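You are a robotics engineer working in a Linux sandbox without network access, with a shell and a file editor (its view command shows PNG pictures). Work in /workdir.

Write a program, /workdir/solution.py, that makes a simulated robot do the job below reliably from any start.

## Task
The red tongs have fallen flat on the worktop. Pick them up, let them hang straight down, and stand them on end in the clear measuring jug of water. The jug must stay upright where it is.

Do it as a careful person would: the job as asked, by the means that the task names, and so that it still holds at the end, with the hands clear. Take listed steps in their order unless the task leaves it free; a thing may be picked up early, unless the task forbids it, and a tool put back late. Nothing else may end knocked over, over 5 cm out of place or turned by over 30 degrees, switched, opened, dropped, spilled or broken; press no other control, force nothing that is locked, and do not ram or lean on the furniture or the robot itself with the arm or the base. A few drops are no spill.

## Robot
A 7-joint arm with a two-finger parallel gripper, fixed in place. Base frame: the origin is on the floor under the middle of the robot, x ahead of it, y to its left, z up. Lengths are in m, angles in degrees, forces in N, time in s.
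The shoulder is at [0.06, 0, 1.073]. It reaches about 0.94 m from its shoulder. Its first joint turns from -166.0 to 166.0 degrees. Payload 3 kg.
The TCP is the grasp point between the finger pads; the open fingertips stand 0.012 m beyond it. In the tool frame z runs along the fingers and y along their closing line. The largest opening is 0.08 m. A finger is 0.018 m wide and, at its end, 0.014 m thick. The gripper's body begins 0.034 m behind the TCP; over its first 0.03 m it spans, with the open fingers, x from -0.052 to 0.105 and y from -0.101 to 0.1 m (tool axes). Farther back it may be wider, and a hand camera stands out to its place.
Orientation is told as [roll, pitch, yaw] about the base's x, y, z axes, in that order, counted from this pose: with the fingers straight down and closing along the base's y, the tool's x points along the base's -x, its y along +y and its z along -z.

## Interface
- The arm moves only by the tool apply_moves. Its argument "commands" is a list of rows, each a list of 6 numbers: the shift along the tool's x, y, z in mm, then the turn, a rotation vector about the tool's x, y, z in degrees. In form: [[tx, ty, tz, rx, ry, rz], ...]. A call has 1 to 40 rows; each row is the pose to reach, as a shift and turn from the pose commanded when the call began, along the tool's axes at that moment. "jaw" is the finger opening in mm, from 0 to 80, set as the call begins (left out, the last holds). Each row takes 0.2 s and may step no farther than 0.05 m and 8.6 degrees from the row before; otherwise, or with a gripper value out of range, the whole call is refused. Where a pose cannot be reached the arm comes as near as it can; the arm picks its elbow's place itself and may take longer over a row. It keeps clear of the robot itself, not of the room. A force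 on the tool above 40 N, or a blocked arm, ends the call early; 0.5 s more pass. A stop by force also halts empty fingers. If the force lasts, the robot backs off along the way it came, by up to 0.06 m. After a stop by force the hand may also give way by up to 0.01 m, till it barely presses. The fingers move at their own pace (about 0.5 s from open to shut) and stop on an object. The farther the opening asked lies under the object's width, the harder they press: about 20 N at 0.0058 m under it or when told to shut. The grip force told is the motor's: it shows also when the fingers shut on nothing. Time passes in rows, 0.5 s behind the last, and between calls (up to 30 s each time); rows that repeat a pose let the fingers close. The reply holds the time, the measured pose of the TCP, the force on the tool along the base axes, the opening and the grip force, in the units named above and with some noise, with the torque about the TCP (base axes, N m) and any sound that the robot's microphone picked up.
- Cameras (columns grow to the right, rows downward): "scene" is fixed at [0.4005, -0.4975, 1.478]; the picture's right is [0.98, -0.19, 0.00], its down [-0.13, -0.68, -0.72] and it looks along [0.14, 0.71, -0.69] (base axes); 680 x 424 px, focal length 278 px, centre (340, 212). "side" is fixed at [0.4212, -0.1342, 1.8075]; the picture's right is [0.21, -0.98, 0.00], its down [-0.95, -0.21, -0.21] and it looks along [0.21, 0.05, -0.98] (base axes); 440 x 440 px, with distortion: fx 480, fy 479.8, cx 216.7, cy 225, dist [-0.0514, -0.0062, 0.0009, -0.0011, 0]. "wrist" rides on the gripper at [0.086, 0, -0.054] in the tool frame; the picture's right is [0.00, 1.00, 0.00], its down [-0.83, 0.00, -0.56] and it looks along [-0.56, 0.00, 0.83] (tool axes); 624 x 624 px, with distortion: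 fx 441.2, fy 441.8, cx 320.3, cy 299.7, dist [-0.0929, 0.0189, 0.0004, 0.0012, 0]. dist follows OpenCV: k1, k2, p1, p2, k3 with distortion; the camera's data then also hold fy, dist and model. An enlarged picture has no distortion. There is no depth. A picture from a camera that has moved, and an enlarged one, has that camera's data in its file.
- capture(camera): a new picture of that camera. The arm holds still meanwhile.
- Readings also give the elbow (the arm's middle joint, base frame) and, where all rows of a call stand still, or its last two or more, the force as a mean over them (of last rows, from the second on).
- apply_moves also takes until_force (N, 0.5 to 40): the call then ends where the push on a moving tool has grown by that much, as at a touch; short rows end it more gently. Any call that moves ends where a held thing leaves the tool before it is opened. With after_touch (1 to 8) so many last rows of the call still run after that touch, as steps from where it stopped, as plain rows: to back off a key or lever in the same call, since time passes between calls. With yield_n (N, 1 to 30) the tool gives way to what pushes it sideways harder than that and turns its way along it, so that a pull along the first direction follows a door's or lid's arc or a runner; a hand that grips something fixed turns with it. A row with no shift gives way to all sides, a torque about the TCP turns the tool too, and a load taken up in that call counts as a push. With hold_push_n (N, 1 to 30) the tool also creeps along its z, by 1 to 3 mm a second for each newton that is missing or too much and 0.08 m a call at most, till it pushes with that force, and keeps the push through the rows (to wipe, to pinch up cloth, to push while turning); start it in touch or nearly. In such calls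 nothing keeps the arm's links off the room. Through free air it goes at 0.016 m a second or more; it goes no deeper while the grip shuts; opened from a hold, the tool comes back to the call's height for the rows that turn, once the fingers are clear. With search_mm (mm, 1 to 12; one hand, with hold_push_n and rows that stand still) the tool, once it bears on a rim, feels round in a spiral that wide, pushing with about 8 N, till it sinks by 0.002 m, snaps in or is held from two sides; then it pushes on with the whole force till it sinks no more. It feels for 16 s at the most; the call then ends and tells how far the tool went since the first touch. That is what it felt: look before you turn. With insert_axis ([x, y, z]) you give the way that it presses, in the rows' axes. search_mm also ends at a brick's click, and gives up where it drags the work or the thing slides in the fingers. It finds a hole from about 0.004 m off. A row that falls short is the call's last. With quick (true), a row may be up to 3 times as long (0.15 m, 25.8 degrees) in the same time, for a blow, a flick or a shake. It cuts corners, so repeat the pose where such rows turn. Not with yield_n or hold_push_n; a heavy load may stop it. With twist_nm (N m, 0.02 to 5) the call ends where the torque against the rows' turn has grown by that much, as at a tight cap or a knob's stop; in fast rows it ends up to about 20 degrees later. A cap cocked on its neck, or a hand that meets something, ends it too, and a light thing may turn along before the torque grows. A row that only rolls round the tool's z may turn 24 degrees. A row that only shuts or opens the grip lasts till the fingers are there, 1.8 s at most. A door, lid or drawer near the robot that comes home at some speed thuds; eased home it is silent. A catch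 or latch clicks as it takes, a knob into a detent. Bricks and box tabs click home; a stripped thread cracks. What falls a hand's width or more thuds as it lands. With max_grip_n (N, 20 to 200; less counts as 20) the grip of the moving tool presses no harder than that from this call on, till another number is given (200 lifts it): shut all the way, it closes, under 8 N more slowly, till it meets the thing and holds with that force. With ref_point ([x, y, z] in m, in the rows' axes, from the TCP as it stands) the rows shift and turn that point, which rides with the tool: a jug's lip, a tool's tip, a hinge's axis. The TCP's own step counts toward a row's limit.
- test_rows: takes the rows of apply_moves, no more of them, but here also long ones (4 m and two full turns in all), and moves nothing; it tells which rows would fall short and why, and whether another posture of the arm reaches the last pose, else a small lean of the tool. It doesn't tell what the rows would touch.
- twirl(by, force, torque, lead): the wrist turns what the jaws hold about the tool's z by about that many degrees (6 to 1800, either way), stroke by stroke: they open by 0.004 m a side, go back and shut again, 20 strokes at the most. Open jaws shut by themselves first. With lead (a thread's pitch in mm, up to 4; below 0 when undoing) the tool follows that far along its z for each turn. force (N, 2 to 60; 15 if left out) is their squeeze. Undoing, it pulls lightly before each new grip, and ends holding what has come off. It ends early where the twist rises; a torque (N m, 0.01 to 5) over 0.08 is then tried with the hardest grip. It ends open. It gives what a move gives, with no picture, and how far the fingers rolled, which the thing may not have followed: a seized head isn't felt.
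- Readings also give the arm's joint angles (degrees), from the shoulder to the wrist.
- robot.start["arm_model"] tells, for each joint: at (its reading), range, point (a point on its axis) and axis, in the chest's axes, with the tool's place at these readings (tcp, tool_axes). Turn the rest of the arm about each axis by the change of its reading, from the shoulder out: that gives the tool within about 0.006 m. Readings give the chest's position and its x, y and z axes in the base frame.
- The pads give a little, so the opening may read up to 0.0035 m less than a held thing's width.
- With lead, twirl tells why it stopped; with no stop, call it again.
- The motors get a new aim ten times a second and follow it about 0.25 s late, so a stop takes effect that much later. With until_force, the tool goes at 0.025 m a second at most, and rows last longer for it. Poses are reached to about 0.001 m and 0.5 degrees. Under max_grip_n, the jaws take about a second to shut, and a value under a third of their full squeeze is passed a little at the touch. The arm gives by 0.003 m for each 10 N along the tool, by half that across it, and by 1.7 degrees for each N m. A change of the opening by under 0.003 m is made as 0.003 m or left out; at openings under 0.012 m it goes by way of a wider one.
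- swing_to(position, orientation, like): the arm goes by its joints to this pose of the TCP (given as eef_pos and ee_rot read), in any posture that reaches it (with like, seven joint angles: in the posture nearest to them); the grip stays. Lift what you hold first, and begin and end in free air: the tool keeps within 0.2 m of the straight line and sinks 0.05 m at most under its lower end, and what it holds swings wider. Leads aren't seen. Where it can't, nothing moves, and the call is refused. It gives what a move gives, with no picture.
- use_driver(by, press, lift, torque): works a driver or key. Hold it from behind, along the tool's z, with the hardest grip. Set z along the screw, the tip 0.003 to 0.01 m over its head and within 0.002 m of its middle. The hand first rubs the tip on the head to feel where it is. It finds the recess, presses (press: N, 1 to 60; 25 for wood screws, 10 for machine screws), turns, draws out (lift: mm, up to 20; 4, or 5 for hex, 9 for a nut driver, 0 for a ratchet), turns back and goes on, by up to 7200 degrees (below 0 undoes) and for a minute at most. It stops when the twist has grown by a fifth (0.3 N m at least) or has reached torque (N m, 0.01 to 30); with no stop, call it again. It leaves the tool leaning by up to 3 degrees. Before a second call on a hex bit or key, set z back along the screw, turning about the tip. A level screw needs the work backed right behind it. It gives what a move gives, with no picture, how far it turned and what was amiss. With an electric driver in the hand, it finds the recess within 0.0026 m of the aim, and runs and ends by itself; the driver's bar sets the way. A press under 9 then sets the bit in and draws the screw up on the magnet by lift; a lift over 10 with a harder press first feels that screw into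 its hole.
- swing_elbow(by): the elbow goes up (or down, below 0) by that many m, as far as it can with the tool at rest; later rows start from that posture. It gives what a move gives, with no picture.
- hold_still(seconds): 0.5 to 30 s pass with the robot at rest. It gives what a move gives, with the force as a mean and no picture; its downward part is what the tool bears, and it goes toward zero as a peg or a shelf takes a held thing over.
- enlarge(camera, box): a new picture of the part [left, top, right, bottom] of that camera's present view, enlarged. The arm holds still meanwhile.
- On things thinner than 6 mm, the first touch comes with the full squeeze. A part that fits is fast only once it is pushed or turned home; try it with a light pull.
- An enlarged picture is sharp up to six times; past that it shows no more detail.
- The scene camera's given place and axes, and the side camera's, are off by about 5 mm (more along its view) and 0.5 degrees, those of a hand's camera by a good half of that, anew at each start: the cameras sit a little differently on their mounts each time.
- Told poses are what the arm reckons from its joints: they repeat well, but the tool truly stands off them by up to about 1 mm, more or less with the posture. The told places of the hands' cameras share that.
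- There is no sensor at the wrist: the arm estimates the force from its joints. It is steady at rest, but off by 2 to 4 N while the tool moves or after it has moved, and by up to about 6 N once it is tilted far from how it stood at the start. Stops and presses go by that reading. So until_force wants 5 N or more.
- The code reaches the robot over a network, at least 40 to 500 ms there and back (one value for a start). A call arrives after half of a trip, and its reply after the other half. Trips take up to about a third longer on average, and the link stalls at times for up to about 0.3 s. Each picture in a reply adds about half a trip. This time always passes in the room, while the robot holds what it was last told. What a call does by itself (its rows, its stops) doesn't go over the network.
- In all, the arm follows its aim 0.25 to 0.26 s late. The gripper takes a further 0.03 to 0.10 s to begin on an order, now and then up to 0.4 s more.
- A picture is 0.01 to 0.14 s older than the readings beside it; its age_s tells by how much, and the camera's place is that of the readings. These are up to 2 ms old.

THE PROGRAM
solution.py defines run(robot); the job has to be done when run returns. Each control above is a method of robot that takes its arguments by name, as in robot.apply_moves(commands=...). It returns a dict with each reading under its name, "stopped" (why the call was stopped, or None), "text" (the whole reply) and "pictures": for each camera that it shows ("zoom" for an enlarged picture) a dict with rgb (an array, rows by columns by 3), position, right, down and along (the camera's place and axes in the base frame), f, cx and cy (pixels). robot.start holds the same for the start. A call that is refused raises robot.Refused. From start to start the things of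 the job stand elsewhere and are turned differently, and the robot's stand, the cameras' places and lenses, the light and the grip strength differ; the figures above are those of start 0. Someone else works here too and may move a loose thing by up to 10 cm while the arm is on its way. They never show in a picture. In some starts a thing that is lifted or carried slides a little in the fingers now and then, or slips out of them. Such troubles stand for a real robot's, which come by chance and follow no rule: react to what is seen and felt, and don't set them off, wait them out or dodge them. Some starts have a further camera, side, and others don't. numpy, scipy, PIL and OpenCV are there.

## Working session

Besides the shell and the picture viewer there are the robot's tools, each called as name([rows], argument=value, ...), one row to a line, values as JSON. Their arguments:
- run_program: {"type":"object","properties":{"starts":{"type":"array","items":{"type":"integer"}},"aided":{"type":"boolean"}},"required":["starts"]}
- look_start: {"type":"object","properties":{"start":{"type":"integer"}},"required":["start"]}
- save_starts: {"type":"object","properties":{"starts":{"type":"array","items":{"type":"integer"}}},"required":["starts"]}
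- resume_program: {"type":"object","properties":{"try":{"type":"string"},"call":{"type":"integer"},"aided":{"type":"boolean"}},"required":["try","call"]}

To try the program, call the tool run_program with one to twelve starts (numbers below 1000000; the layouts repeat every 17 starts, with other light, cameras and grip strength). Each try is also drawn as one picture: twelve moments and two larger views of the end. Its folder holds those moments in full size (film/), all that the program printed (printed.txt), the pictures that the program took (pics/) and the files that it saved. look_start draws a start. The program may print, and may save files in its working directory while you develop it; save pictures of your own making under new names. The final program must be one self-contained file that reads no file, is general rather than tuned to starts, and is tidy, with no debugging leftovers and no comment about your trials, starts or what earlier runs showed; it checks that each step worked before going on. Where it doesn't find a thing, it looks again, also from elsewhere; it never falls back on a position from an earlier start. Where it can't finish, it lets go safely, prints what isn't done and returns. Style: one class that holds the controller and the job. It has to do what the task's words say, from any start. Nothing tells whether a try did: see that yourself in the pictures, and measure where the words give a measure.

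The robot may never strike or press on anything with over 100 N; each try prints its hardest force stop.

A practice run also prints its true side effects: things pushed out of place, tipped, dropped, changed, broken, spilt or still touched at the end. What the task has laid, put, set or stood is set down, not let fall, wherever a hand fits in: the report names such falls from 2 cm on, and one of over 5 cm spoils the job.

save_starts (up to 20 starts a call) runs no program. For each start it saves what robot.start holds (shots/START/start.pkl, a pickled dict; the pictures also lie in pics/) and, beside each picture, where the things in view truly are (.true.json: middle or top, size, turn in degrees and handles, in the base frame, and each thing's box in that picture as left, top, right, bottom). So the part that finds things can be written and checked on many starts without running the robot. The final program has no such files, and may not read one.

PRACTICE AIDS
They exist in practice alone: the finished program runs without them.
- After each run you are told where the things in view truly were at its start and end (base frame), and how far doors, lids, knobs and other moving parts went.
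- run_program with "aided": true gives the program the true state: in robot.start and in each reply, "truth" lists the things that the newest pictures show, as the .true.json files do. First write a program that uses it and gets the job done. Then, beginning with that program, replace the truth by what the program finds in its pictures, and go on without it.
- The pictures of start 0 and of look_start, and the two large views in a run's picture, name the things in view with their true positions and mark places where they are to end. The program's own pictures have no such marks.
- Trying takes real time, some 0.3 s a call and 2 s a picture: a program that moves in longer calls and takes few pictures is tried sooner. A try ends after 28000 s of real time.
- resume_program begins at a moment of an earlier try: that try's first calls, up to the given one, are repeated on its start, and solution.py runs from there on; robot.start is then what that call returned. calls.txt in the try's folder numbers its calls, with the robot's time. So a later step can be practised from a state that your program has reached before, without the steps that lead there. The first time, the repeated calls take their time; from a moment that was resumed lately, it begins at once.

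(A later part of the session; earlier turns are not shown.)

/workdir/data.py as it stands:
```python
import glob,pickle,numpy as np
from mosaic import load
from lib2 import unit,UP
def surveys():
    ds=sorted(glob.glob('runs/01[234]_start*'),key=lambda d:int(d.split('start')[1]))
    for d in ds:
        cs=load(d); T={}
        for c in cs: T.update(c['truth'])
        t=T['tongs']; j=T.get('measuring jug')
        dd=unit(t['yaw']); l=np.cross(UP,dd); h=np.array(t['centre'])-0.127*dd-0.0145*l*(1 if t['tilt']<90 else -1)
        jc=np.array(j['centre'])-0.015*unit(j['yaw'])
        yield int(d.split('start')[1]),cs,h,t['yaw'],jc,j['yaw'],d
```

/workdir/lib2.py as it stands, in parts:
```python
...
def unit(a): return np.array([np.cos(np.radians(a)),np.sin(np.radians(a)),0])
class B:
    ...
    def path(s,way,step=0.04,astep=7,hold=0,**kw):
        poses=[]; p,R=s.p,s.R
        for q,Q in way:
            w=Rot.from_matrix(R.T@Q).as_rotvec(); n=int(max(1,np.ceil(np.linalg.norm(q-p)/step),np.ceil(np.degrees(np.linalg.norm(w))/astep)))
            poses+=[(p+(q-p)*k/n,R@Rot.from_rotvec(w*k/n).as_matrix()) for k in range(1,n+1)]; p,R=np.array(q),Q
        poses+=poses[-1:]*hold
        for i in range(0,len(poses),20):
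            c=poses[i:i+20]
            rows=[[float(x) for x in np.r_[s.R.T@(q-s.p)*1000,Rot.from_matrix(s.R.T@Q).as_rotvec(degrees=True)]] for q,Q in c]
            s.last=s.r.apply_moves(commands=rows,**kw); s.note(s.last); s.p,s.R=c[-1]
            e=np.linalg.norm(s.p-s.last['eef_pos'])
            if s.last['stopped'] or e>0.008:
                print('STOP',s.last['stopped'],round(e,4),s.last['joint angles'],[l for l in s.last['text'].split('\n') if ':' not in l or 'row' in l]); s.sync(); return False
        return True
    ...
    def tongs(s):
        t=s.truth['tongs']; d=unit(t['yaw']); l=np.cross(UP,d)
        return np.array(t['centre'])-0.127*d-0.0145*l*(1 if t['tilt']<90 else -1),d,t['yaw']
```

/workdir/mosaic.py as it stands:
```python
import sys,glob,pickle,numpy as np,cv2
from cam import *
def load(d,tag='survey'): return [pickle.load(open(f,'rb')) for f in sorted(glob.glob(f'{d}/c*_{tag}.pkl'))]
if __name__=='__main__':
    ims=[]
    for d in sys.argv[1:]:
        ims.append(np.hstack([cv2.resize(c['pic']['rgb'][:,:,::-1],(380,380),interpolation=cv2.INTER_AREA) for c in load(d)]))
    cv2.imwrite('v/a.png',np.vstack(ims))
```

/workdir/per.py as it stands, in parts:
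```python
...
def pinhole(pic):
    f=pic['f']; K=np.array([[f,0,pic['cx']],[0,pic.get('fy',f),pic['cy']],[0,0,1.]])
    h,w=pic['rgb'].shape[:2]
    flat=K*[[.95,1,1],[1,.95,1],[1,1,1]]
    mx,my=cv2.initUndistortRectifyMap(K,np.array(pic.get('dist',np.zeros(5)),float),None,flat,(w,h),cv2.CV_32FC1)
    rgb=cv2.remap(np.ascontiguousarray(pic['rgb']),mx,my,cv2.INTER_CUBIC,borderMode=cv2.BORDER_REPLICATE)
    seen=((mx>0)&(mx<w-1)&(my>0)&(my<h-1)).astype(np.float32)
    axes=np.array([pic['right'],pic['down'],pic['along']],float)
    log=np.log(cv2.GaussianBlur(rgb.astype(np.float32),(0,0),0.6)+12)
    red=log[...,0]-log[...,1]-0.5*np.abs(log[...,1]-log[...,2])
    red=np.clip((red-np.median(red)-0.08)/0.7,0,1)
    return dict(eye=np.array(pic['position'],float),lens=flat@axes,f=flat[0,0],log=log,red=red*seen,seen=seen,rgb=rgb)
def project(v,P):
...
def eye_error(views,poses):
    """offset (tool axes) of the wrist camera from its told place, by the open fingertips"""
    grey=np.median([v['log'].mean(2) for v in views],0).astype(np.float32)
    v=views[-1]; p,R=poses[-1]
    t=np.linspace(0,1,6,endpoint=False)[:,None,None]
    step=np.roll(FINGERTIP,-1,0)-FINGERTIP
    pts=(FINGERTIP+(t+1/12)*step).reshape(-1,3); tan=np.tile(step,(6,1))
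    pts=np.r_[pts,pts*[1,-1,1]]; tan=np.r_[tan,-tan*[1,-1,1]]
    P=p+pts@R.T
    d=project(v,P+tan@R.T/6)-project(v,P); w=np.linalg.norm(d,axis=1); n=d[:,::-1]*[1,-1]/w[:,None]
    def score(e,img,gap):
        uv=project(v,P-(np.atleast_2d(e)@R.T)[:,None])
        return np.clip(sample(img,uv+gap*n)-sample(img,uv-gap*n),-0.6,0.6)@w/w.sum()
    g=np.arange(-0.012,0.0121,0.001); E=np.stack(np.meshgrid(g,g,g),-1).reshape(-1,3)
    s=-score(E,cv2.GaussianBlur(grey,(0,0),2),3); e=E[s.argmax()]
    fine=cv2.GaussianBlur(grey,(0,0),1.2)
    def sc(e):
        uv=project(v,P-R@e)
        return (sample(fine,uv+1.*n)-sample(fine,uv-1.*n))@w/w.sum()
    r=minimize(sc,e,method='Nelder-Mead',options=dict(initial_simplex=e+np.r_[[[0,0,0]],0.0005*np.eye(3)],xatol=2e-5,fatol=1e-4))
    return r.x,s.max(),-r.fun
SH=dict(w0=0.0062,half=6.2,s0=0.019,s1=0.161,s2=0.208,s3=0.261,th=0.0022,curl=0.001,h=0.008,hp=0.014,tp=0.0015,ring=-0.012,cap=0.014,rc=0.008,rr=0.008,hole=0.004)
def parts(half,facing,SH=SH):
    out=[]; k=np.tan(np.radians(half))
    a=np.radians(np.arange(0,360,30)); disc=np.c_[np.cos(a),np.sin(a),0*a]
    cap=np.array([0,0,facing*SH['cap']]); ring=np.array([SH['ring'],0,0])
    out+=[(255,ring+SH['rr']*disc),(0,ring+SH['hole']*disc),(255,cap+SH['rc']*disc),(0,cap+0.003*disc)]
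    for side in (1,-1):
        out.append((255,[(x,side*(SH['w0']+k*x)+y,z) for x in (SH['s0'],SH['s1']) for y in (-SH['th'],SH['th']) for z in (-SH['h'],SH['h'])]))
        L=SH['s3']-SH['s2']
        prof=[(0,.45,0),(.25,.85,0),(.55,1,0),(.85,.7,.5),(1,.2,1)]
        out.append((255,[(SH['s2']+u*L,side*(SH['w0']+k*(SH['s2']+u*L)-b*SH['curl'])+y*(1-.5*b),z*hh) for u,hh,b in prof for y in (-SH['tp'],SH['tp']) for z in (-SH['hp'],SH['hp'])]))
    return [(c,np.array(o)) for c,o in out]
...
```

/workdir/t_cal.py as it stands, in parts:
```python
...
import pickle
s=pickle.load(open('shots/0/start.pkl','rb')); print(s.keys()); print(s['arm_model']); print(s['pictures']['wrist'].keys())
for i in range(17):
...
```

View /workdir/v/b.png

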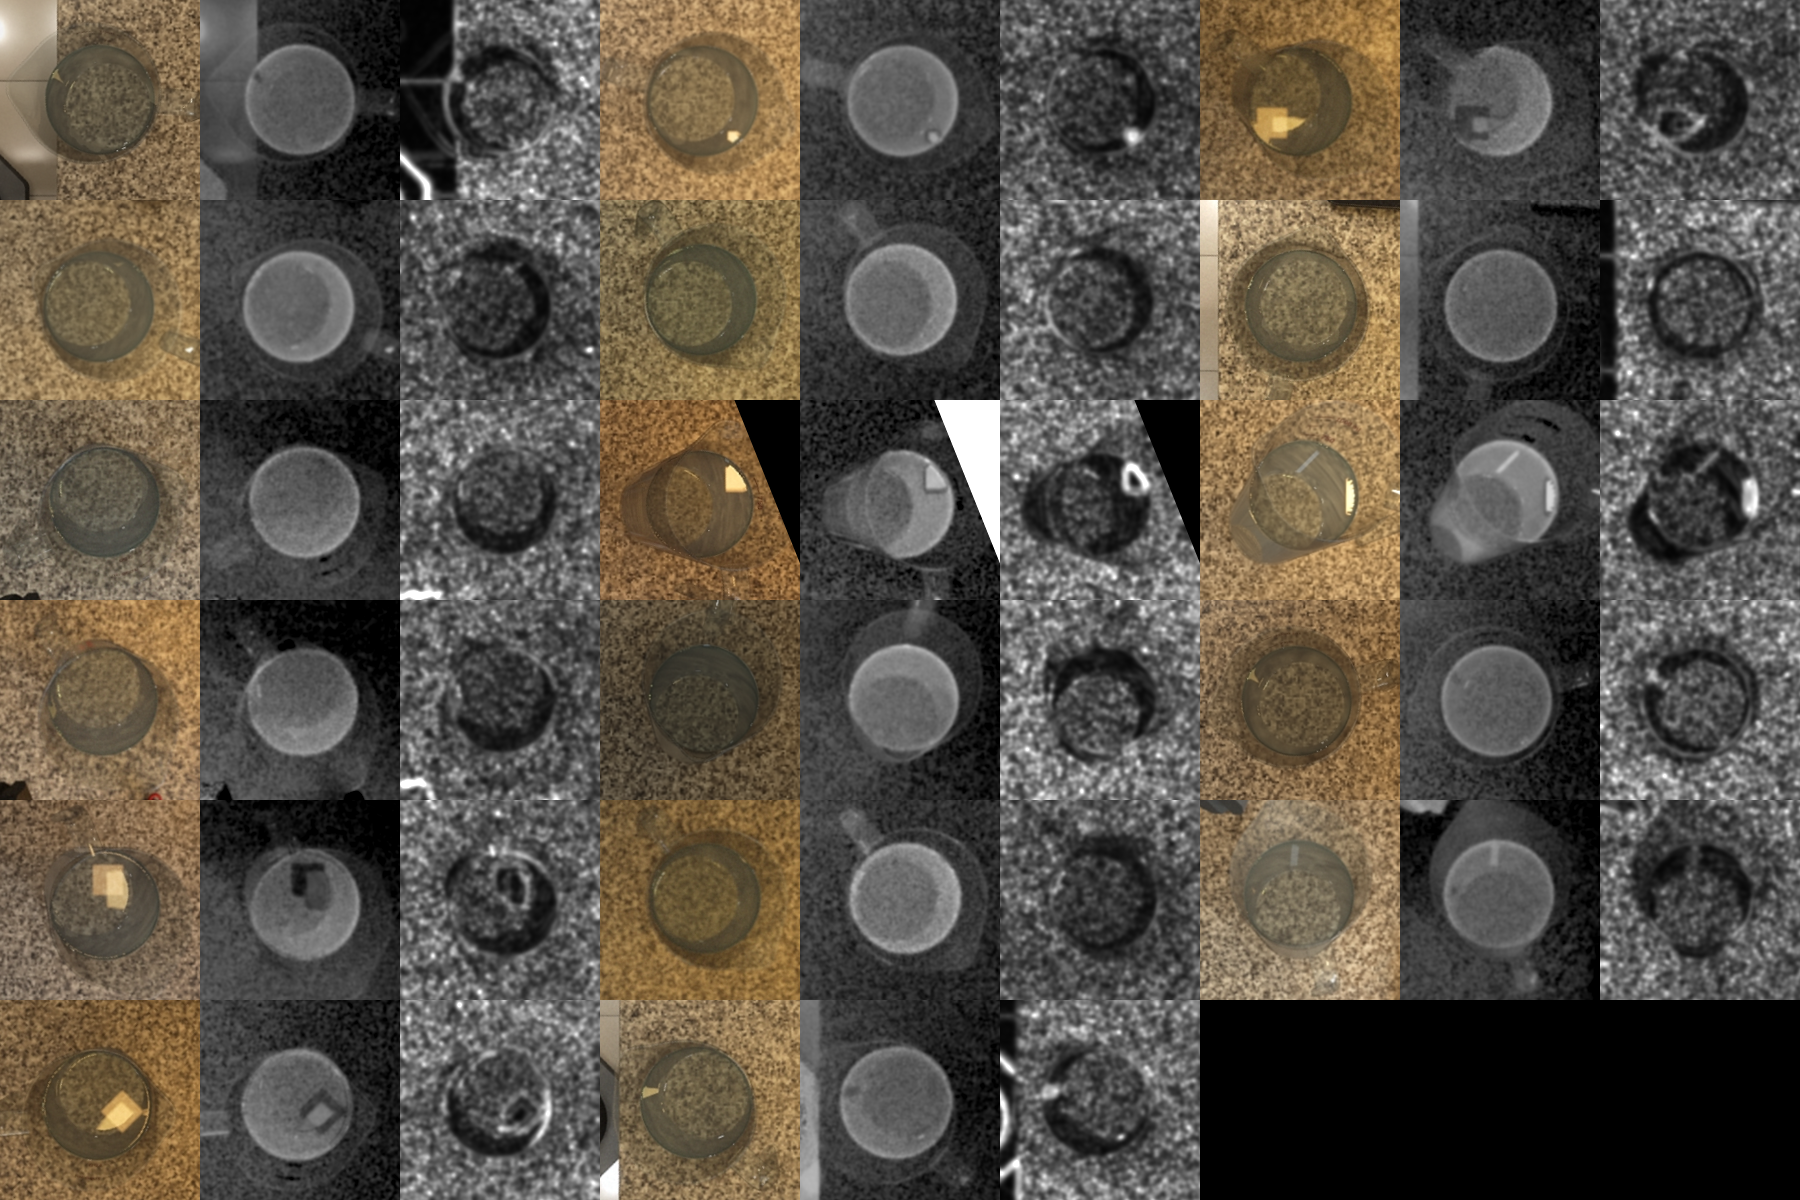

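```bash
cd /workdir && python3 - <<'E'
s=open('per.py').read()
a=s.index('SH=dict'); b=s.index('def parts(')
s=s[:a]+"SH={'w0': 0.0064, 'half': 6.18, 's0': 0.019, 's1': 0.1593, 's2': 0.2077, 's3': 0.2595, 'th': 0.0024, 'curl': 0.0009, 'h': 0.006, 'hp': 0.013, 'tp': 0.002, 'ring': -0.0127, 'cap': 0.012, 'rc': 0.0087, 'rr': 0.0079, 'hole': 0.0041}\n"+s[b:]
s+='''
def from_above(v,img,z,corner,size,res,border=0):
    """img warped on the plane z: rows run along y, columns along x"""
    H=v['lens']@np.c_[[res,0,0],[0,res,0],np.r_[corner[:2],z]-v['eye']]
    return cv2.warpPerspective(img,H,size,flags=cv2.INTER_LINEAR|cv2.WARP_INVERSE_MAP,borderValue=border)
def disc_score(v,z,r,corner,size,res):
    tint=v['log'][...,1]-v['log'][...,0]
    t=cv2.GaussianBlur(from_above(v,cv2.GaussianBlur(tint,(0,0),1),z,corner,size,res),(0,0),0.0015/res)
    ok=cv2.erode(from_above(v,v['seen'],z,corner,size,res),np.ones((5,5)))
    gx,gy=cv2.Sobel(t,-1,1,0)/(8*res),cv2.Sobel(t,-1,0,1)/(8*res)
    norm=ok/(np.hypot(gx,gy)+4)
    k=int(r/res)+2; X,Y=np.meshgrid(*[np.arange(-k,k+1.)]*2); d=np.hypot(X,Y)+1e-6
    ring=np.clip(1-abs(d-r/res),0,1); ring/=ring.sum()
    return -cv2.filter2D(gx*norm,-1,ring*X/d,borderType=0)-cv2.filter2D(gy*norm,-1,ring*Y/d,borderType=0), cv2.filter2D(ok,-1,ring,borderType=0)
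'''
open('per.py','w').write(s)
E
cat > t4.py <<'E'
from data import *
from per import *
import time
for n,cs,h,yaw,jc,jy,d in surveys():
    vs=[pinhole(c['pic']) for c in cs]; ps=[(np.array(c['p']),c['R']) for c in cs]
    e,s,s2=eye_error(vs,ps); out=''; t0=time.time()
    for v,(p,R) in zip(vs,ps):
        v['eye']=v['eye']+R@e; v['seen'][415:,:200]=0; v['seen'][415:,440:]=0
        c0=v['eye'][:2]-0.4; res=0.002
        S,ok=disc_score(v,0.98,0.055,c0,(400,400),res)
        X,Y=np.meshgrid(c0[0]+res*np.arange(400),c0[1]+res*np.arange(400)); near=np.hypot(X-jc[0],Y-jc[1])<0.03
        if near.any() and ok[near].max()>0.6:
            i=np.argmax(np.where(near,S,-1)); out+=f' [{S.flat[i]:.2f} ok{ok.flat[i]:.1f} d{np.hypot(*(v["eye"]-jc)[:2]):.2f} e{(X.flat[i]-jc[0])*1000:.0f},{(Y.flat[i]-jc[1])*1000:.0f}]'
        far=np.hypot(X-jc[0],Y-jc[1])>0.06
        out+=f' {S[far].max():.2f}'
    print(n,out)
E
python3 t4.py
```

```text
0  0.33 0.40 [0.73 ok1.0 d0.07 e0,-1] 0.29 [0.39 ok0.8 d0.19 e1,4] 0.33 0.29
1  0.29 0.34 0.35 [0.78 ok1.0 d0.08 e-0,3] 0.30 [0.39 ok0.8 d0.24 e-2,7] 0.26
2  0.27 0.39 [0.61 ok1.0 d0.16 e-0,-6] 0.30 [0.76 ok1.0 d0.09 e1,3] 0.29 0.29
3  0.28 0.39 [0.73 ok1.0 d0.14 e-0,-7] 0.39 [0.75 ok1.0 d0.11 e1,1] 0.33 0.31
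4  0.26 0.40 [0.65 ok1.0 d0.17 e3,-3] 0.36 [0.64 ok1.0 d0.13 e6,4] 0.29 0.39
5  0.38 0.38 [0.61 ok1.0 d0.19 e6,0] 0.33 [0.72 ok1.0 d0.09 e-0,3] 0.29 0.30
6  0.30 [0.34 ok0.6 d0.24 e4,-19] 0.32 [0.76 ok1.0 d0.07 e2,1] 0.28 [0.22 ok0.4 d0.31 e3,5] 0.24 0.31
7  0.25 0.26 [0.25 ok0.7 d0.28 e-9,27] 0.33 [0.79 ok1.0 d0.09 e0,-1] 0.27 [0.29 ok0.5 d0.29 e5,3] 0.28
8  0.26 0.35 [0.34 ok0.6 d0.31 e4,-6] 0.46 [0.66 ok1.0 d0.22 e6,0] 0.30 0.35
9  0.27 0.30 [0.76 ok1.0 d0.13 e3,-3] 0.32 [0.58 ok1.0 d0.16 e8,8] 0.28 0.29
10  0.36 0.43 [0.80 ok1.0 d0.07 e2,-2] 0.43 [0.56 ok1.0 d0.22 e-0,-1] 0.31 0.28
11  0.24 0.42 [0.20 ok0.5 d0.22 e2,24] 0.36 [0.76 ok1.0 d0.08 e-3,2] 0.29 0.29
12  0.28 [0.58 ok1.0 d0.22 e2,-6] 0.30 [0.61 ok1.0 d0.15 e3,1] 0.30 0.28 0.25
13  0.24 0.35 [0.22 ok0.5 d0.24 e-1,-2] 0.25 [0.78 ok1.0 d0.03 e0,2] 0.31 [0.21 ok0.4 d0.26 e5,6] 0.30
14  0.25 0.35 [0.53 ok1.0 d0.23 e7,-4] 0.35 [0.51 ok1.0 d0.25 e5,4] 0.29 0.27
15  0.25 0.45 0.41 [0.78 ok1.0 d0.04 e-0,0] 0.27 [0.39 ok0.8 d0.21 e4,6] 0.28
16  0.25 0.31 [0.71 ok1.0 d0.12 e-3,-4] 0.40 [0.67 ok1.0 d0.14 e-3,6] 0.30 0.28
```

```bash
cd /workdir && cat > t5.py <<'E'
from data import *
from per import *
import time
ims=[]
for n,cs,h,yaw,jc,jy,d in surveys():
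    vs=[pinhole(c['pic']) for c in cs]; ps=[(np.array(c['p']),c['R']) for c in cs]
    e,s,s2=eye_error(vs,ps)
    for v,(p,R) in zip(vs,ps):
        v['eye']=v['eye']+R@e; v['seen'][415:,:200]=0; v['seen'][415:,440:]=0
    best=[]; c0=jc[:2]-0.1
    for z in np.arange(0.975,1.011,0.003):
        for r in np.arange(0.05,0.058,0.001):
            S=sum(disc_score(v,z,r,c0,(200,200),0.001)[0] for v in vs); i=np.unravel_index(S.argmax(),S.shape)
            best.append((S.max(),z,r,i[1]-100,i[0]-100))
    # worktop height by stereo
    zs=np.arange(0.885,0.915,0.001); sc=[]
    m=h[:2]+.13*unit(yaw)[:2]
    for z in zs:
        A=[]
        for v in vs:
            g=v['log'].mean(2); g=(cv2.GaussianBlur(g,(0,0),1)-cv2.GaussianBlur(g,(0,0),4))*v['seen']
            A.append(from_above(v,g,z,m-.3,(400,400),.0015))
        sc.append(sum((a*b).sum() for a,b in zip(A,A[1:])))
    print(n,np.round(max(best),3),round(zs[np.argmax(sc)],3),round(max(sc)),round(np.median(sc)))
    # speckle map
    tot=0;cnt=0
    for v in vs:
        g=v['log'].mean(2); g=np.abs(cv2.GaussianBlur(g,(0,0),1)-cv2.GaussianBlur(g,(0,0),3))
        g=cv2.medianBlur(np.clip(g*2000,0,255).astype(np.uint8),17).astype(np.float32)
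        ok=from_above(v,v['seen'],.9,[-.2,-.6],(330,400),.004)
        tot=tot+ok*from_above(v,g,.9,[-.2,-.6],(330,400),.004); cnt=cnt+ok
    ims.append(np.clip(tot/(cnt+1e-3)*1.5,0,255).astype(np.uint8)[::-1])
ims.append(ims[0]*0)
cv2.imwrite('v/b.png',np.vstack([np.hstack(ims[i:i+6]) for i in (0,6,12)]))
E
python3 t5.py
```

```text
0 [1.346 0.987 0.055 0.    0.   ] 0.898 1135 242
1 [ 1.399  0.987  0.054 -1.     2.   ] 0.9 999 463
2 [1.549 0.99  0.054 0.    1.   ] 0.899 1016 230
3 [ 1.523  0.993  0.053  0.    -3.   ] 0.898 988 348
4 [1.307 0.987 0.055 1.    1.   ] 0.898 1056 282
5 [1.541 0.987 0.055 0.    2.   ] 0.898 926 394
6 [1.259 0.984 0.056 3.    2.   ] 0.897 507 128
7 [ 1.333  0.99   0.054 -1.    -1.   ] 0.898 1064 222
8 [ 1.05   0.99   0.054 -1.     1.   ] 0.898 1242 259
9 [1.34  0.99  0.054 2.    0.   ] 0.899 470 58
10 [ 1.424  0.99   0.054  2.    -3.   ] 0.898 563 124
11 [ 1.074  0.99   0.054 -2.     1.   ] 0.901 961 207
12 [ 1.239  0.993  0.054 -1.    -1.   ] 0.898 588 173
13 [1.307 0.987 0.054 1.    2.   ] 0.898 1057 195
14 [ 1.056  0.987  0.057 -2.     1.   ] 0.9 596 123
15 [1.373 0.99  0.054 1.    1.   ] 0.899 1040 239
16 [ 1.45   0.996  0.053 -1.     1.   ] 0.901 629 138
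```

View /workdir/v/b.png

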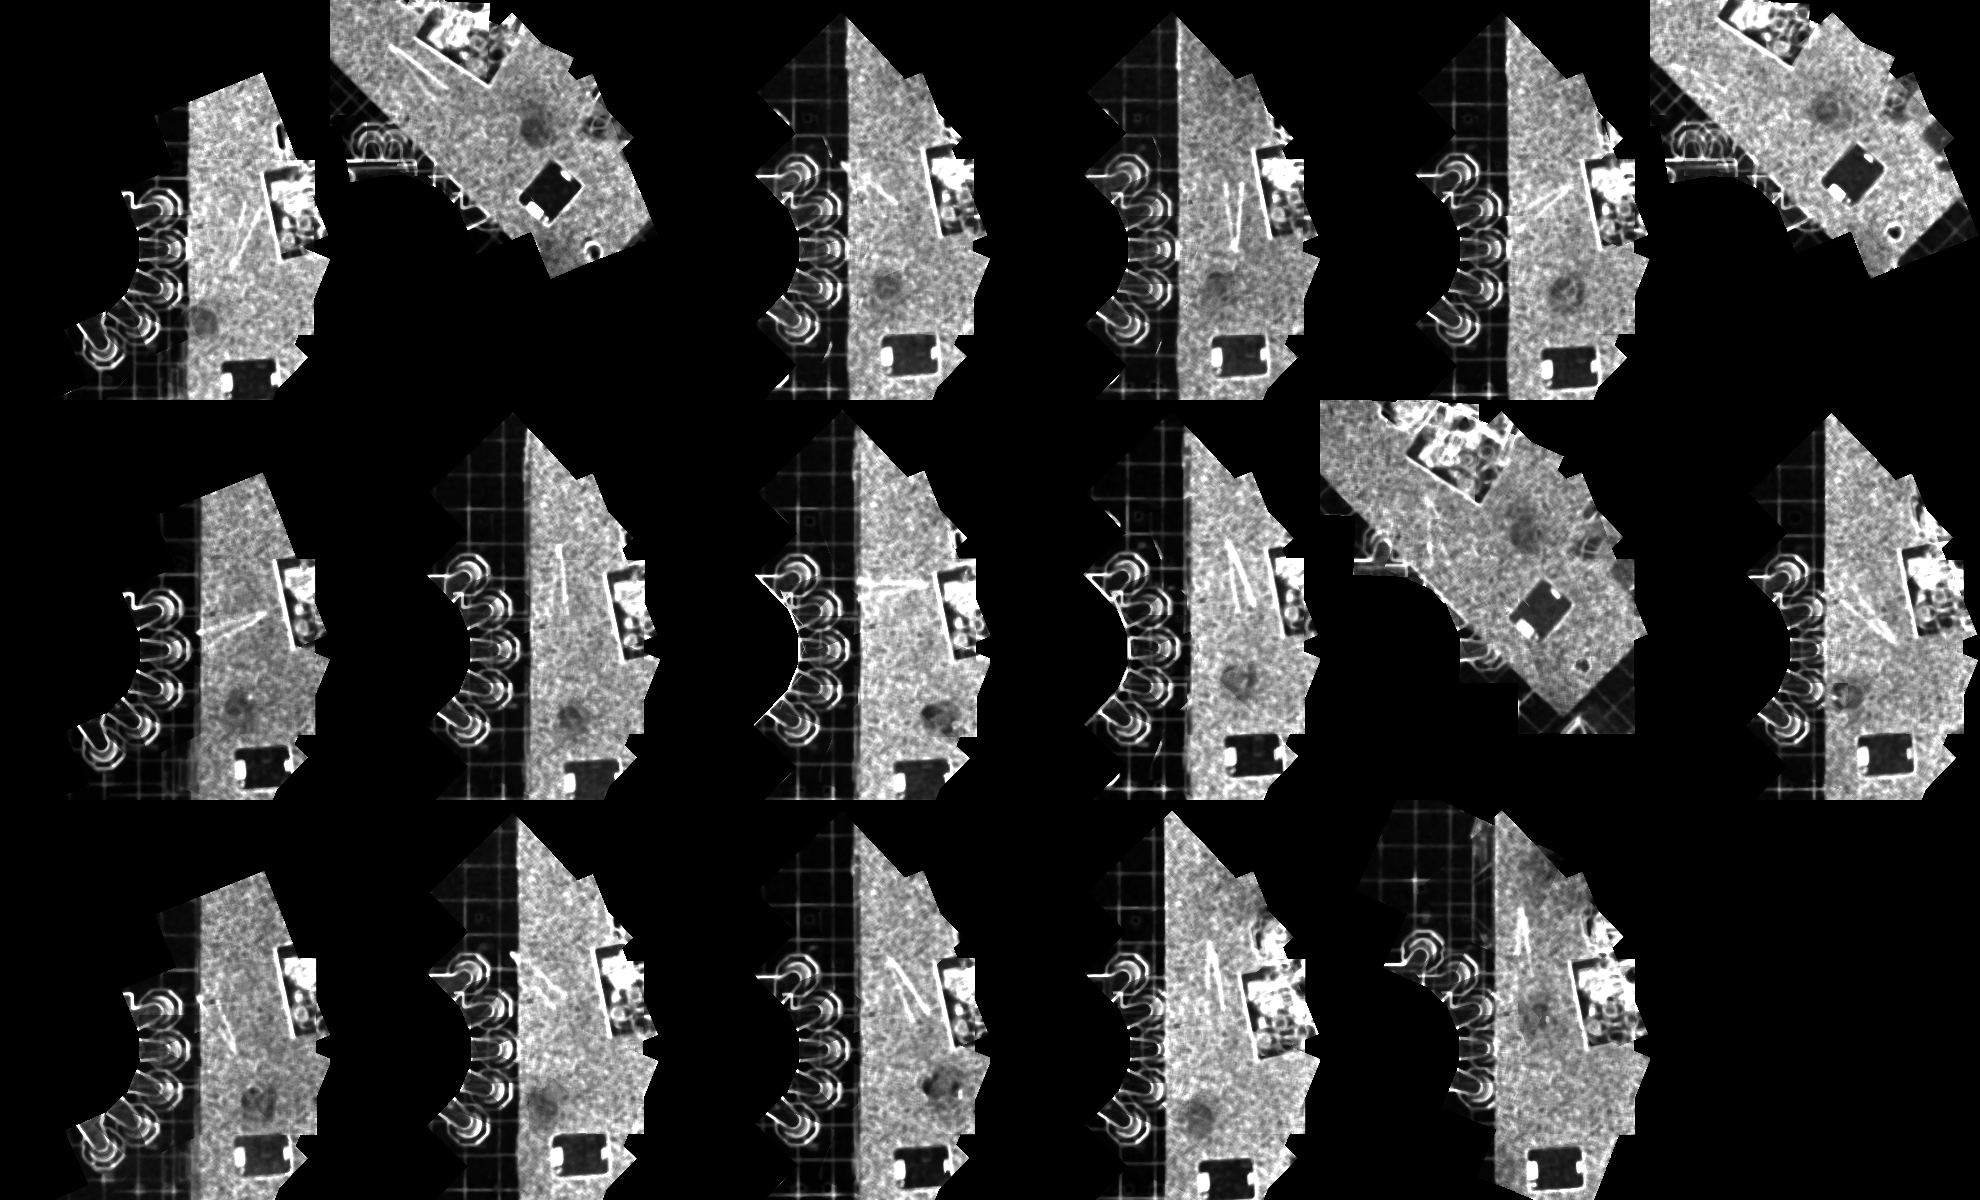

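```bash
cd /workdir && sed -n '/^def run/,$p' runs/011_start16/solution.py; tail -n 12 runs/011_start16/printed.txt | cut -c1-220; head -c 900 runs/011_start16/calls.txt; sed -n '/^def run/,$p' runs/010_start16/solution.py | head -40
```

```text
def run(robot):
    b=B(robot); b.show=lambda tag='':None
    def T():
        return [x for x in b.last['truth'] if x['name']=='tongs'][0]
    def st(a0):
        c=b.R.T@(np.array(T()['centre'])-b.p)*1000; a=np.radians(T()['tilt']+a0)
        u=np.array([-np.cos(a),np.sin(a)]); h=c[[0,2]]-127*u
        return f"[o{b.last['opening']*1000:.1f} F{b.last['grip_force']:.0f} tilt{T()['tilt']} s{-h@u:.0f} off{h@np.array([u[1],-u[0]]):.0f} y{c[1]:.0f}]"
    rng=np.random.default_rng(int(robot.start['pictures']['scene']['rgb'][::7,::7].sum()))
    P=[(s,z,a0,j) for s,j in ((0.012,15.5),(0.016,17),(0.020,18.5),(0.026,20),(0.035,22)) for z,a0 in ((0.919,0),(0.924,0),(0.920,20))]
    b.last=robot.start
    for k in rng.permutation(len(P))[:12]:
        s,z,a0,j=P[k]
        for dz in (0.10,0.05,0.05,0):
            h,d,yaw=tongs_truth(b.last['truth'])
            R=rot([0,0,1],yaw)@rot([0,1,0],-a0)@R0
            g=h+s*d; g[2]=z
            b.go(g+[0,0,dz],R,jaw=55)
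        b.go(g,R)
        L=0.262-s-0.015; tip=g+L*d
        def arc(th): 
            a=np.radians(th); return tip+L*(-d*np.cos(a)+np.array([0,0,np.sin(a)]))
        def path(ths):
            p0,Ra=b.p,b.R
            b.last=robot.apply_moves(commands=[[float(x) for x in np.r_[Ra.T@(arc(t)-p0)*1000,0,0,0]] for t in ths])
        b.jaw(j); out=f'{P[k]} '+st(a0)
        top=60-a0
        path(np.arange(4,top+1,4)); out+=' arc'+st(a0)
        if b.last['grip_force']>0.5:
            b.jaw(0); b.go(b.p+[0,0,0.015],R,step=0.01,hold=3); out+=' tight'+st(a0)
            if b.last['opening']>0.005:
                b.go(arc(top),R); b.jaw(j); path(np.arange(top,-1,-4))
        print('#',out)
        b.jaw(55); b.go(b.p+[0,0,0.08],R)
        if abs(T()['tilt']-90)<80 or T()['centre'][2]<0.8: print('lost'); return
  File "solution.py", line 67, in run
    path(np.arange(4,top+1,4)); out+=' arc'+st(a0)
    ~~~~^^^^^^^^^^^^^^^^^^^^^^
  File "solution.py", line 64, in path
    b.last=robot.apply_moves(commands=[[float(x) for x in np.r_[Ra.T@(arc(t)-p0)*1000,0,0,0]] for t in ths])
           ~~~~~~~~~~~~~~~~~^^^^^^^^^^^^^^^^^^^^^^^^^^^^^^^^^^^^^^^^^^^^^^^^^^^^^^^^^^^^^^^^^^^^^^^^^^^^^^^^
           ~~~~~~~~~~~~^^
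Refused: row 1 steps farther than a row can; nothing moved
1 3.7 s apply_moves
2 4.9 s apply_moves
3 6.0 s apply_moves
4 7.4 s apply_moves
5 8.7 s apply_moves
6 10.3 s apply_moves
def run(robot):
    b=B(robot); b.show=lambda tag='':None
    def T():
        return [x for x in b.last['truth'] if x['name']=='tongs'][0]
    def pr(tag):
        print('  ',tag,b.last['clock'],b.last['opening'],b.last['grip_force'],'tilt',T()['tilt'],'yaw',T()['yaw'],T()['foot_top_z'][0],np.round(b.R.T@(np.array(T()['centre'])-b.p)*1000))
    for s,j in ((0.005,14),(0.010,14),(0.016,15),(0.016,18),(0.024,19.5),(0.0,12)):
        for dz in (0.12,0.05,0.05,0.05,0):
            h,d,yaw=tongs_truth(b.last['truth'] if 'truth' in b.last else robot.start['truth'])
            R=rot([0,0,1],yaw)@R0
            g=h+s*d; g[2]=0.915
            b.go(g+[0,0,dz],R,jaw=55)
        L=0.262-s; th=0; tip=g+L*d
        def arc(th): 
            a=np.radians(th); return tip+L*(-d*np.cos(a)+np.array([0,0,np.sin(a)]))-[0,0,0.013*np.sin(a)]
        def path(ths):
            p0,Ra=b.p,b.R
            b.last=robot.apply_moves(commands=[[float(x) for x in np.r_[Ra.T@(arc(t)-p0)*1000,0,0,0]] for t in ths])
        b.jaw(j); print('s',s,'jaw',j); pr('shut')
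        path(np.arange(4,85,4)); pr('arc')
        if b.last['grip_force']>0.5:
            b.go(arc(90)+[0,0,0.02],R,step=0.01,hold=5); pr('hang')
            if b.last['grip_force']>0.5:
                b.jaw(0); pr('tight')
                b.jaw(j)
                if T()['tilt']>80:
                    b.go(b.p-[0,0,T()['foot_top_z'][0]-0.9+0.001],R,step=0.01)
                b.go(arc(80)-[0,0,0.002],R,step=0.01)
                path(np.arange(76,-1,-4))
        b.jaw(55); b.go(b.p+[0,0,0.1],R)
        if abs(T()['tilt']-90)<80 or T()['centre'][2]<0.8: print('lost'); return
```

```bash
cd /workdir && cat > core.py <<'E'
"""Pick up the red tongs, let them hang straight down and stand them in the jug.

The tongs are pinched lightly by the hinge and raised on their tips, so that they
swing down between the fingers. Everything is found with the wrist camera.

The tongs' frame has its origin in the hinge, x toward the tips, y across the
arms and z along the hinge pin. Lengths are in m, angles in degrees.
"""
import cv2
import numpy as np
from scipy.ndimage import map_coordinates
from scipy.optimize import minimize
from scipy.spatial.transform import Rotation

UP = np.array([0.0, 0.0, 1.0])
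FINGERS_DOWN = np.diag([-1.0, 1.0, -1.0])

# The arm: wrist to TCP, the last joint's offset, shoulder to wrist at most.
HAND_LENGTH, WRIST_OFFSET, MAX_SPAN = 0.207, 0.088, 0.70
ROLL_MIDDLE, ROLL_TRAVEL = -45.0, 156.0
# The lowest points of the hand's body and camera, in the tool frame.
HAND_POINTS = np.array([(x, y, -0.034) for x in (-0.04, 0.04) for y in np.linspace(-0.1, 0.1, 5)]
                       + [(0.075, 0, -0.034), (0.105, 0.025, -0.034), (0.105, -0.025, -0.034)])
# The outline of an open fingertip as the wrist camera sees it, in the tool frame.
FINGERTIP = 0.001 * np.array([
    (8.6, 49.1, 10.0), (8.6, 38.6, 9.9), (7.0, 37.9, 8.9), (5.3, 38.4, 7.7), (2.9, 37.7, 8.5),
    (-0.3, 37.4, 7.5), (-2.1, 37.3, 5.1), (-2.6, 37.5, 2.3), (-3.3, 39.2, 0.7), (-5.9, 38.7, 0.1),
    (-7.0, 39.2, -5.5), (-7.2, 47.4, -5.6), (8.2, 47.9, -4.8), (9.3, 48.7, -5.3)])

# The tongs: hinge to tips, half their thickness, each arm's angle when free and when shut.
LENGTH, HALF_THICK, OPEN, SHUT = 0.26, 0.015, 6.2, -0.5
TONGS_POINTS = np.array([(-0.02, 0, 0), (0.05, 0, 0), (0.12, 0, 0), (0.19, 0.03, 0),
                         (0.19, -0.03, 0), (0.26, 0.035, 0), (0.26, -0.035, 0)])
# The pinch: its place along the tongs, its height, the jaws' gap (mm), how far they swing.
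PINCH_AT, PINCH_HEIGHT, PINCH_JAW, SWING = 0.0185, 0.025, 17.7, 60.0

# The jug: heights over the worktop, and radii (the last one takes in the handle).
JUG_FLOOR, WATER_LEVEL, JUG_RIM = 0.004, 0.089, 0.145
WATER_RADIUS, RIM_RADIUS, JUG_RADIUS = 0.054, 0.057, 0.115
FINAL_LEAN = 13.0

CLUTTER_HEIGHT = 0.08
MAP_CORNER, MAP_CELL, MAP_SIZE = np.array([-1.1, -1.2]), 0.005, 480
WORK_JAW = 56.0


def turn(axes, angles):
    """Rotation matrices for turns about fixed axes; the angles may be arrays."""
    angles = np.stack(np.broadcast_arrays(*angles), -1).astype(float)
    flat = Rotation.from_euler(axes, angles.reshape(-1, len(axes)), degrees=True)
    return flat.as_matrix().reshape(angles.shape[:-1] + (3, 3))


def hand(yaw, pitch=0.0):
    """Tool axes with the camera looking toward yaw; pitch raises the camera's side."""
    return turn("yz", (pitch, yaw)) @ FINGERS_DOWN


def heading(angle):
    angle = np.radians(angle)
    return np.stack([np.cos(angle), np.sin(angle), np.zeros_like(angle)], -1)


def bearing(vector):
    return np.degrees(np.arctan2(vector[..., 1], vector[..., 0]))


def wrap(angle):
    return (angle + 180) % 360 - 180


def level_distance(a, b):
    return np.linalg.norm((a - b)[..., :2], axis=-1)


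def angle_between(axes_a, axes_b):
    return np.degrees(Rotation.from_matrix(axes_a.T @ axes_b).magnitude())


def place(points, origin, axes):
    """Body points (n, 3) in the base frame, for any array of poses: (..., n, 3)."""
    return origin[..., None, :] + points @ np.swapaxes(axes, -1, -2)


def disc(radius):
    return cv2.getStructuringElement(cv2.MORPH_ELLIPSE, (2 * radius + 1, 2 * radius + 1))


def blur(image, sigma):
    return cv2.GaussianBlur(image, (0, 0), sigma)


def project(view, points):
    q = (points - view["eye"]) @ view["lens"].T
    return q[..., :2] / np.maximum(q[..., 2:], 0.01)


def sample(image, uv, order=0, outside=0.0):
    rows_and_columns = [uv[..., 1].ravel(), uv[..., 0].ravel()]
    return map_coordinates(image, rows_and_columns, order=order, cval=outside).reshape(uv.shape[:-1])


def from_above(view, image, height, corner, cell, size):
    """The image laid on a level plane; its columns run along x, its rows along y."""
    plane = np.c_[[cell, 0, 0], [0, cell, 0], np.r_[corner[:2], height] - view["eye"]]
    return cv2.warpPerspective(image, view["lens"] @ plane, (size, size),
                               flags=cv2.INTER_LINEAR | cv2.WARP_INVERSE_MAP)


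def arm_offset(along, spread):
    """How far an arm of the tongs stands off their middle line."""
    return 0.0064 + along * np.tan(np.radians(spread))


def draw_tongs(view, hinge, axes, spread, box):
    """The red parts of the tongs as the view would show them inside the box."""
    circle = heading(np.arange(0.0, 360, 30))
    ring = np.array([-0.0127, 0, 0])
    cap = 0.012 * UP * np.sign((view["eye"] - hinge) @ axes[:, 2])
    parts = [(255, ring + 0.008 * circle), (0, ring + 0.004 * circle),
             (255, cap + 0.0087 * circle), (0, cap + 0.003 * circle)]
    sleeve = [(0.019, 0.0024, 0.006), (0.1593, 0.0024, 0.006)]
    paddle = [(0.2077, 0.002, 0.006), (0.2207, 0.002, 0.011), (0.236, 0.002, 0.013),
              (0.252, 0.0015, 0.009), (0.2595, 0.001, 0.003)]
    for side in (1, -1):
        for sections in (sleeve, paddle):
            parts.append((255, np.array([(x, side * arm_offset(x, spread) + i * y, j * z)
                                         for x, y, z in sections for i in (1, -1) for j in (1, -1)])))
    left, top, width, height = box
    canvas = np.zeros((3 * height, 3 * width), np.uint8)
    for shade, points in parts:
        uv = np.clip(project(view, place(points, hinge, axes)) - (left, top), -2000, 2000)
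        cv2.fillConvexPoly(canvas, cv2.convexHull(np.int32(np.round((3 * uv + 1) * 16))), shade, cv2.LINE_8, 4)
    return cv2.resize(canvas, (width, height), interpolation=cv2.INTER_AREA) / np.float32(255)


def probe_tongs(views, hinges, axes, spread):
    """A quick score, about 0 to 1, for many poses of the tongs at once."""
    def on_arms(stations):
        return np.array([(x, side * arm_offset(x, spread), 0) for x in stations for side in (1, -1)])
    red = place(on_arms([-0.01, 0.025, 0.05, 0.075, 0.1, 0.125, 0.153, 0.214, 0.235, 0.254]), hinges, axes)
    plain = place(on_arms([-0.04, 0.173, 0.195, 0.275]), hinges, axes)
    return np.mean([sample(v["strips"], project(v, red), outside=0.3).mean(-1)
                    - 0.5 * sample(v["red"], project(v, plain)).mean(-1) for v in views], 0)


def fit_tongs(views, hinge, axes, spread, freedom):
    """Refine a pose of the tongs; returns hinge, axes and how well it matches (0 to 1).

    freedom: the likely error of the shift along and the turn about each axis, and of spread.
    """
    patches = []
    for view in views:
        drawn = draw_tongs(view, hinge, axes, spread, (0, 0) + view["red"].shape[::-1])
        weight = cv2.dilate(np.float32(drawn > 0), np.ones((61, 61))) * view["seen"]
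        left, top, width, height = box = cv2.boundingRect(np.uint8(weight > 0))
        if (drawn * weight).sum() > 200:
            part = np.s_[top:top + height, left:left + width]
            patches.append((view, box, weight[part], view["red"][part] * weight[part]))
    if not patches:
        return hinge, axes, 0.0

    def pose(x):
        return hinge + axes @ x[:3], axes @ Rotation.from_rotvec(x[3:6], degrees=True).as_matrix()

    def drawing(x, sigma):
        return np.concatenate([blur(draw_tongs(view, *pose(x), spread + x[6], box) * weight, sigma).ravel()
                               for view, box, weight, _ in patches])

    free = np.flatnonzero(freedom)
    prior = np.diag(4 / np.array(freedom)[free] ** 2)
    steps = np.diag([0.0007, 0.0007, 0.0007, 2.0, 0.3, 0.3, 0.15])[free]
    x = np.zeros(7)
    for sigma in (9, 7, 5, 3, 2, 1, 1):
        shown = np.concatenate([blur(red, sigma).ravel() for *_, red in patches])
        slopes = np.array([(drawing(x + s, sigma) - drawing(x - s, sigma)) / (2 * s.sum()) for s in steps], float)
        x[free] -= np.linalg.solve(slopes @ slopes.T + prior, slopes @ (drawing(x, sigma) - shown) + prior @ x[free])
    drawn = drawing(x, 1)
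    return *pose(x), float(drawn @ shown / np.sqrt((drawn @ drawn) * (shown @ shown) + 1))


class TongsJob:
    """The controller and the job."""

    def __init__(self, robot):
        self.robot = robot
        self.reading = robot.start
        self.sync()
        self.shoulder = np.add(robot.start["chest position"], robot.start["arm_model"]["point"][0])
        self.eye_error = np.zeros(3)  # of the wrist camera's told place, in the tool frame
        self.top = None               # the worktop's height
        self.room = self.gap = None   # maps: distance to the bare worktop's end, and to things on it
        self.jug = None               # the middle of the jug's foot
        self.tongs = None             # hinge and axes, as last seen
        self.grip = None              # the same in the tool frame, while they hang in the fingers

    # ------------------------------------------------------------------ moving

    def sync(self):
        self.position = np.array(self.reading["eef_pos"], float)
        self.axes = turn("xyz", self.reading["ee_rot"]) @ FINGERS_DOWN

    def follow(self, poses, step=0.04, **options):
        """Move the TCP through poses on straight lines. False if it was stopped or fell short."""
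        rows, (position, axes) = [], (self.position, self.axes)
        for goal, goal_axes in poses:
            twist = Rotation.from_matrix(axes.T @ goal_axes).as_rotvec(degrees=True)
            count = int(np.ceil(max(np.linalg.norm(goal - position) / step, np.linalg.norm(twist) / 7.5, 1)))
            rows += [(position + (goal - position) * t, axes @ Rotation.from_rotvec(twist * t, degrees=True).as_matrix())
                     for t in np.arange(1, count + 1) / count]
            position, axes = goal, goal_axes
        for batch in np.array_split(np.arange(len(rows)), -(-len(rows) // 22)):
            commands = [np.r_[1000 * self.axes.T @ (rows[i][0] - self.position),
                              Rotation.from_matrix(self.axes.T @ rows[i][1]).as_rotvec(degrees=True)].tolist()
                        for i in batch]
            self.reading = self.robot.apply_moves(commands=commands, **options)
            self.position, self.axes = rows[batch[-1]]
            if self.reading["stopped"] or np.linalg.norm(self.position - self.reading["eef_pos"]) > 0.008:
                self.sync()
                return False
        return True

    def go(self, position, axes=None, **options):
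        return self.follow([(position, self.axes if axes is None else axes)], **options)

    def rest(self, rows=2, **options):
        return self.follow([(self.position, self.axes)] * rows, **options)

    def set_jaw(self, millimetres):
        self.rest(4, jaw=float(millimetres))

    def holds(self):
        return 0.005 < self.reading["opening"] < 0.04 and self.reading["grip_force"] > 2

    def azimuth(self, point):
        return bearing(point - self.shoulder)

    def posture(self, position, axes):
        """The distance from shoulder to wrist and the last joint's angle, for poses of the TCP."""
        x, y, z = np.moveaxis(np.einsum("...ji,...j->...i", axes, self.shoulder - position), -1, 0)
        roll = wrap(-np.degrees(np.arctan2(y, x)) - ROLL_MIDDLE) + ROLL_MIDDLE
        return np.hypot(np.hypot(x, y) - WRIST_OFFSET, z + HAND_LENGTH), roll

    def strain(self, position, axes, margin=0.0):
        """How far poses lie beyond the arm's reach or the wrist's range; 5 degrees count as 1 cm."""
        span, roll = self.posture(position, axes)
        return np.maximum(0, margin + np.maximum(span - MAX_SPAN, 0.002 * (abs(roll - ROLL_MIDDLE) - ROLL_TRAVEL)))

    def drawn_in(self, position, axes):
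        """The pose, moved level toward the shoulder until it is in reach."""
        inward = -0.004 * heading(self.azimuth(position))
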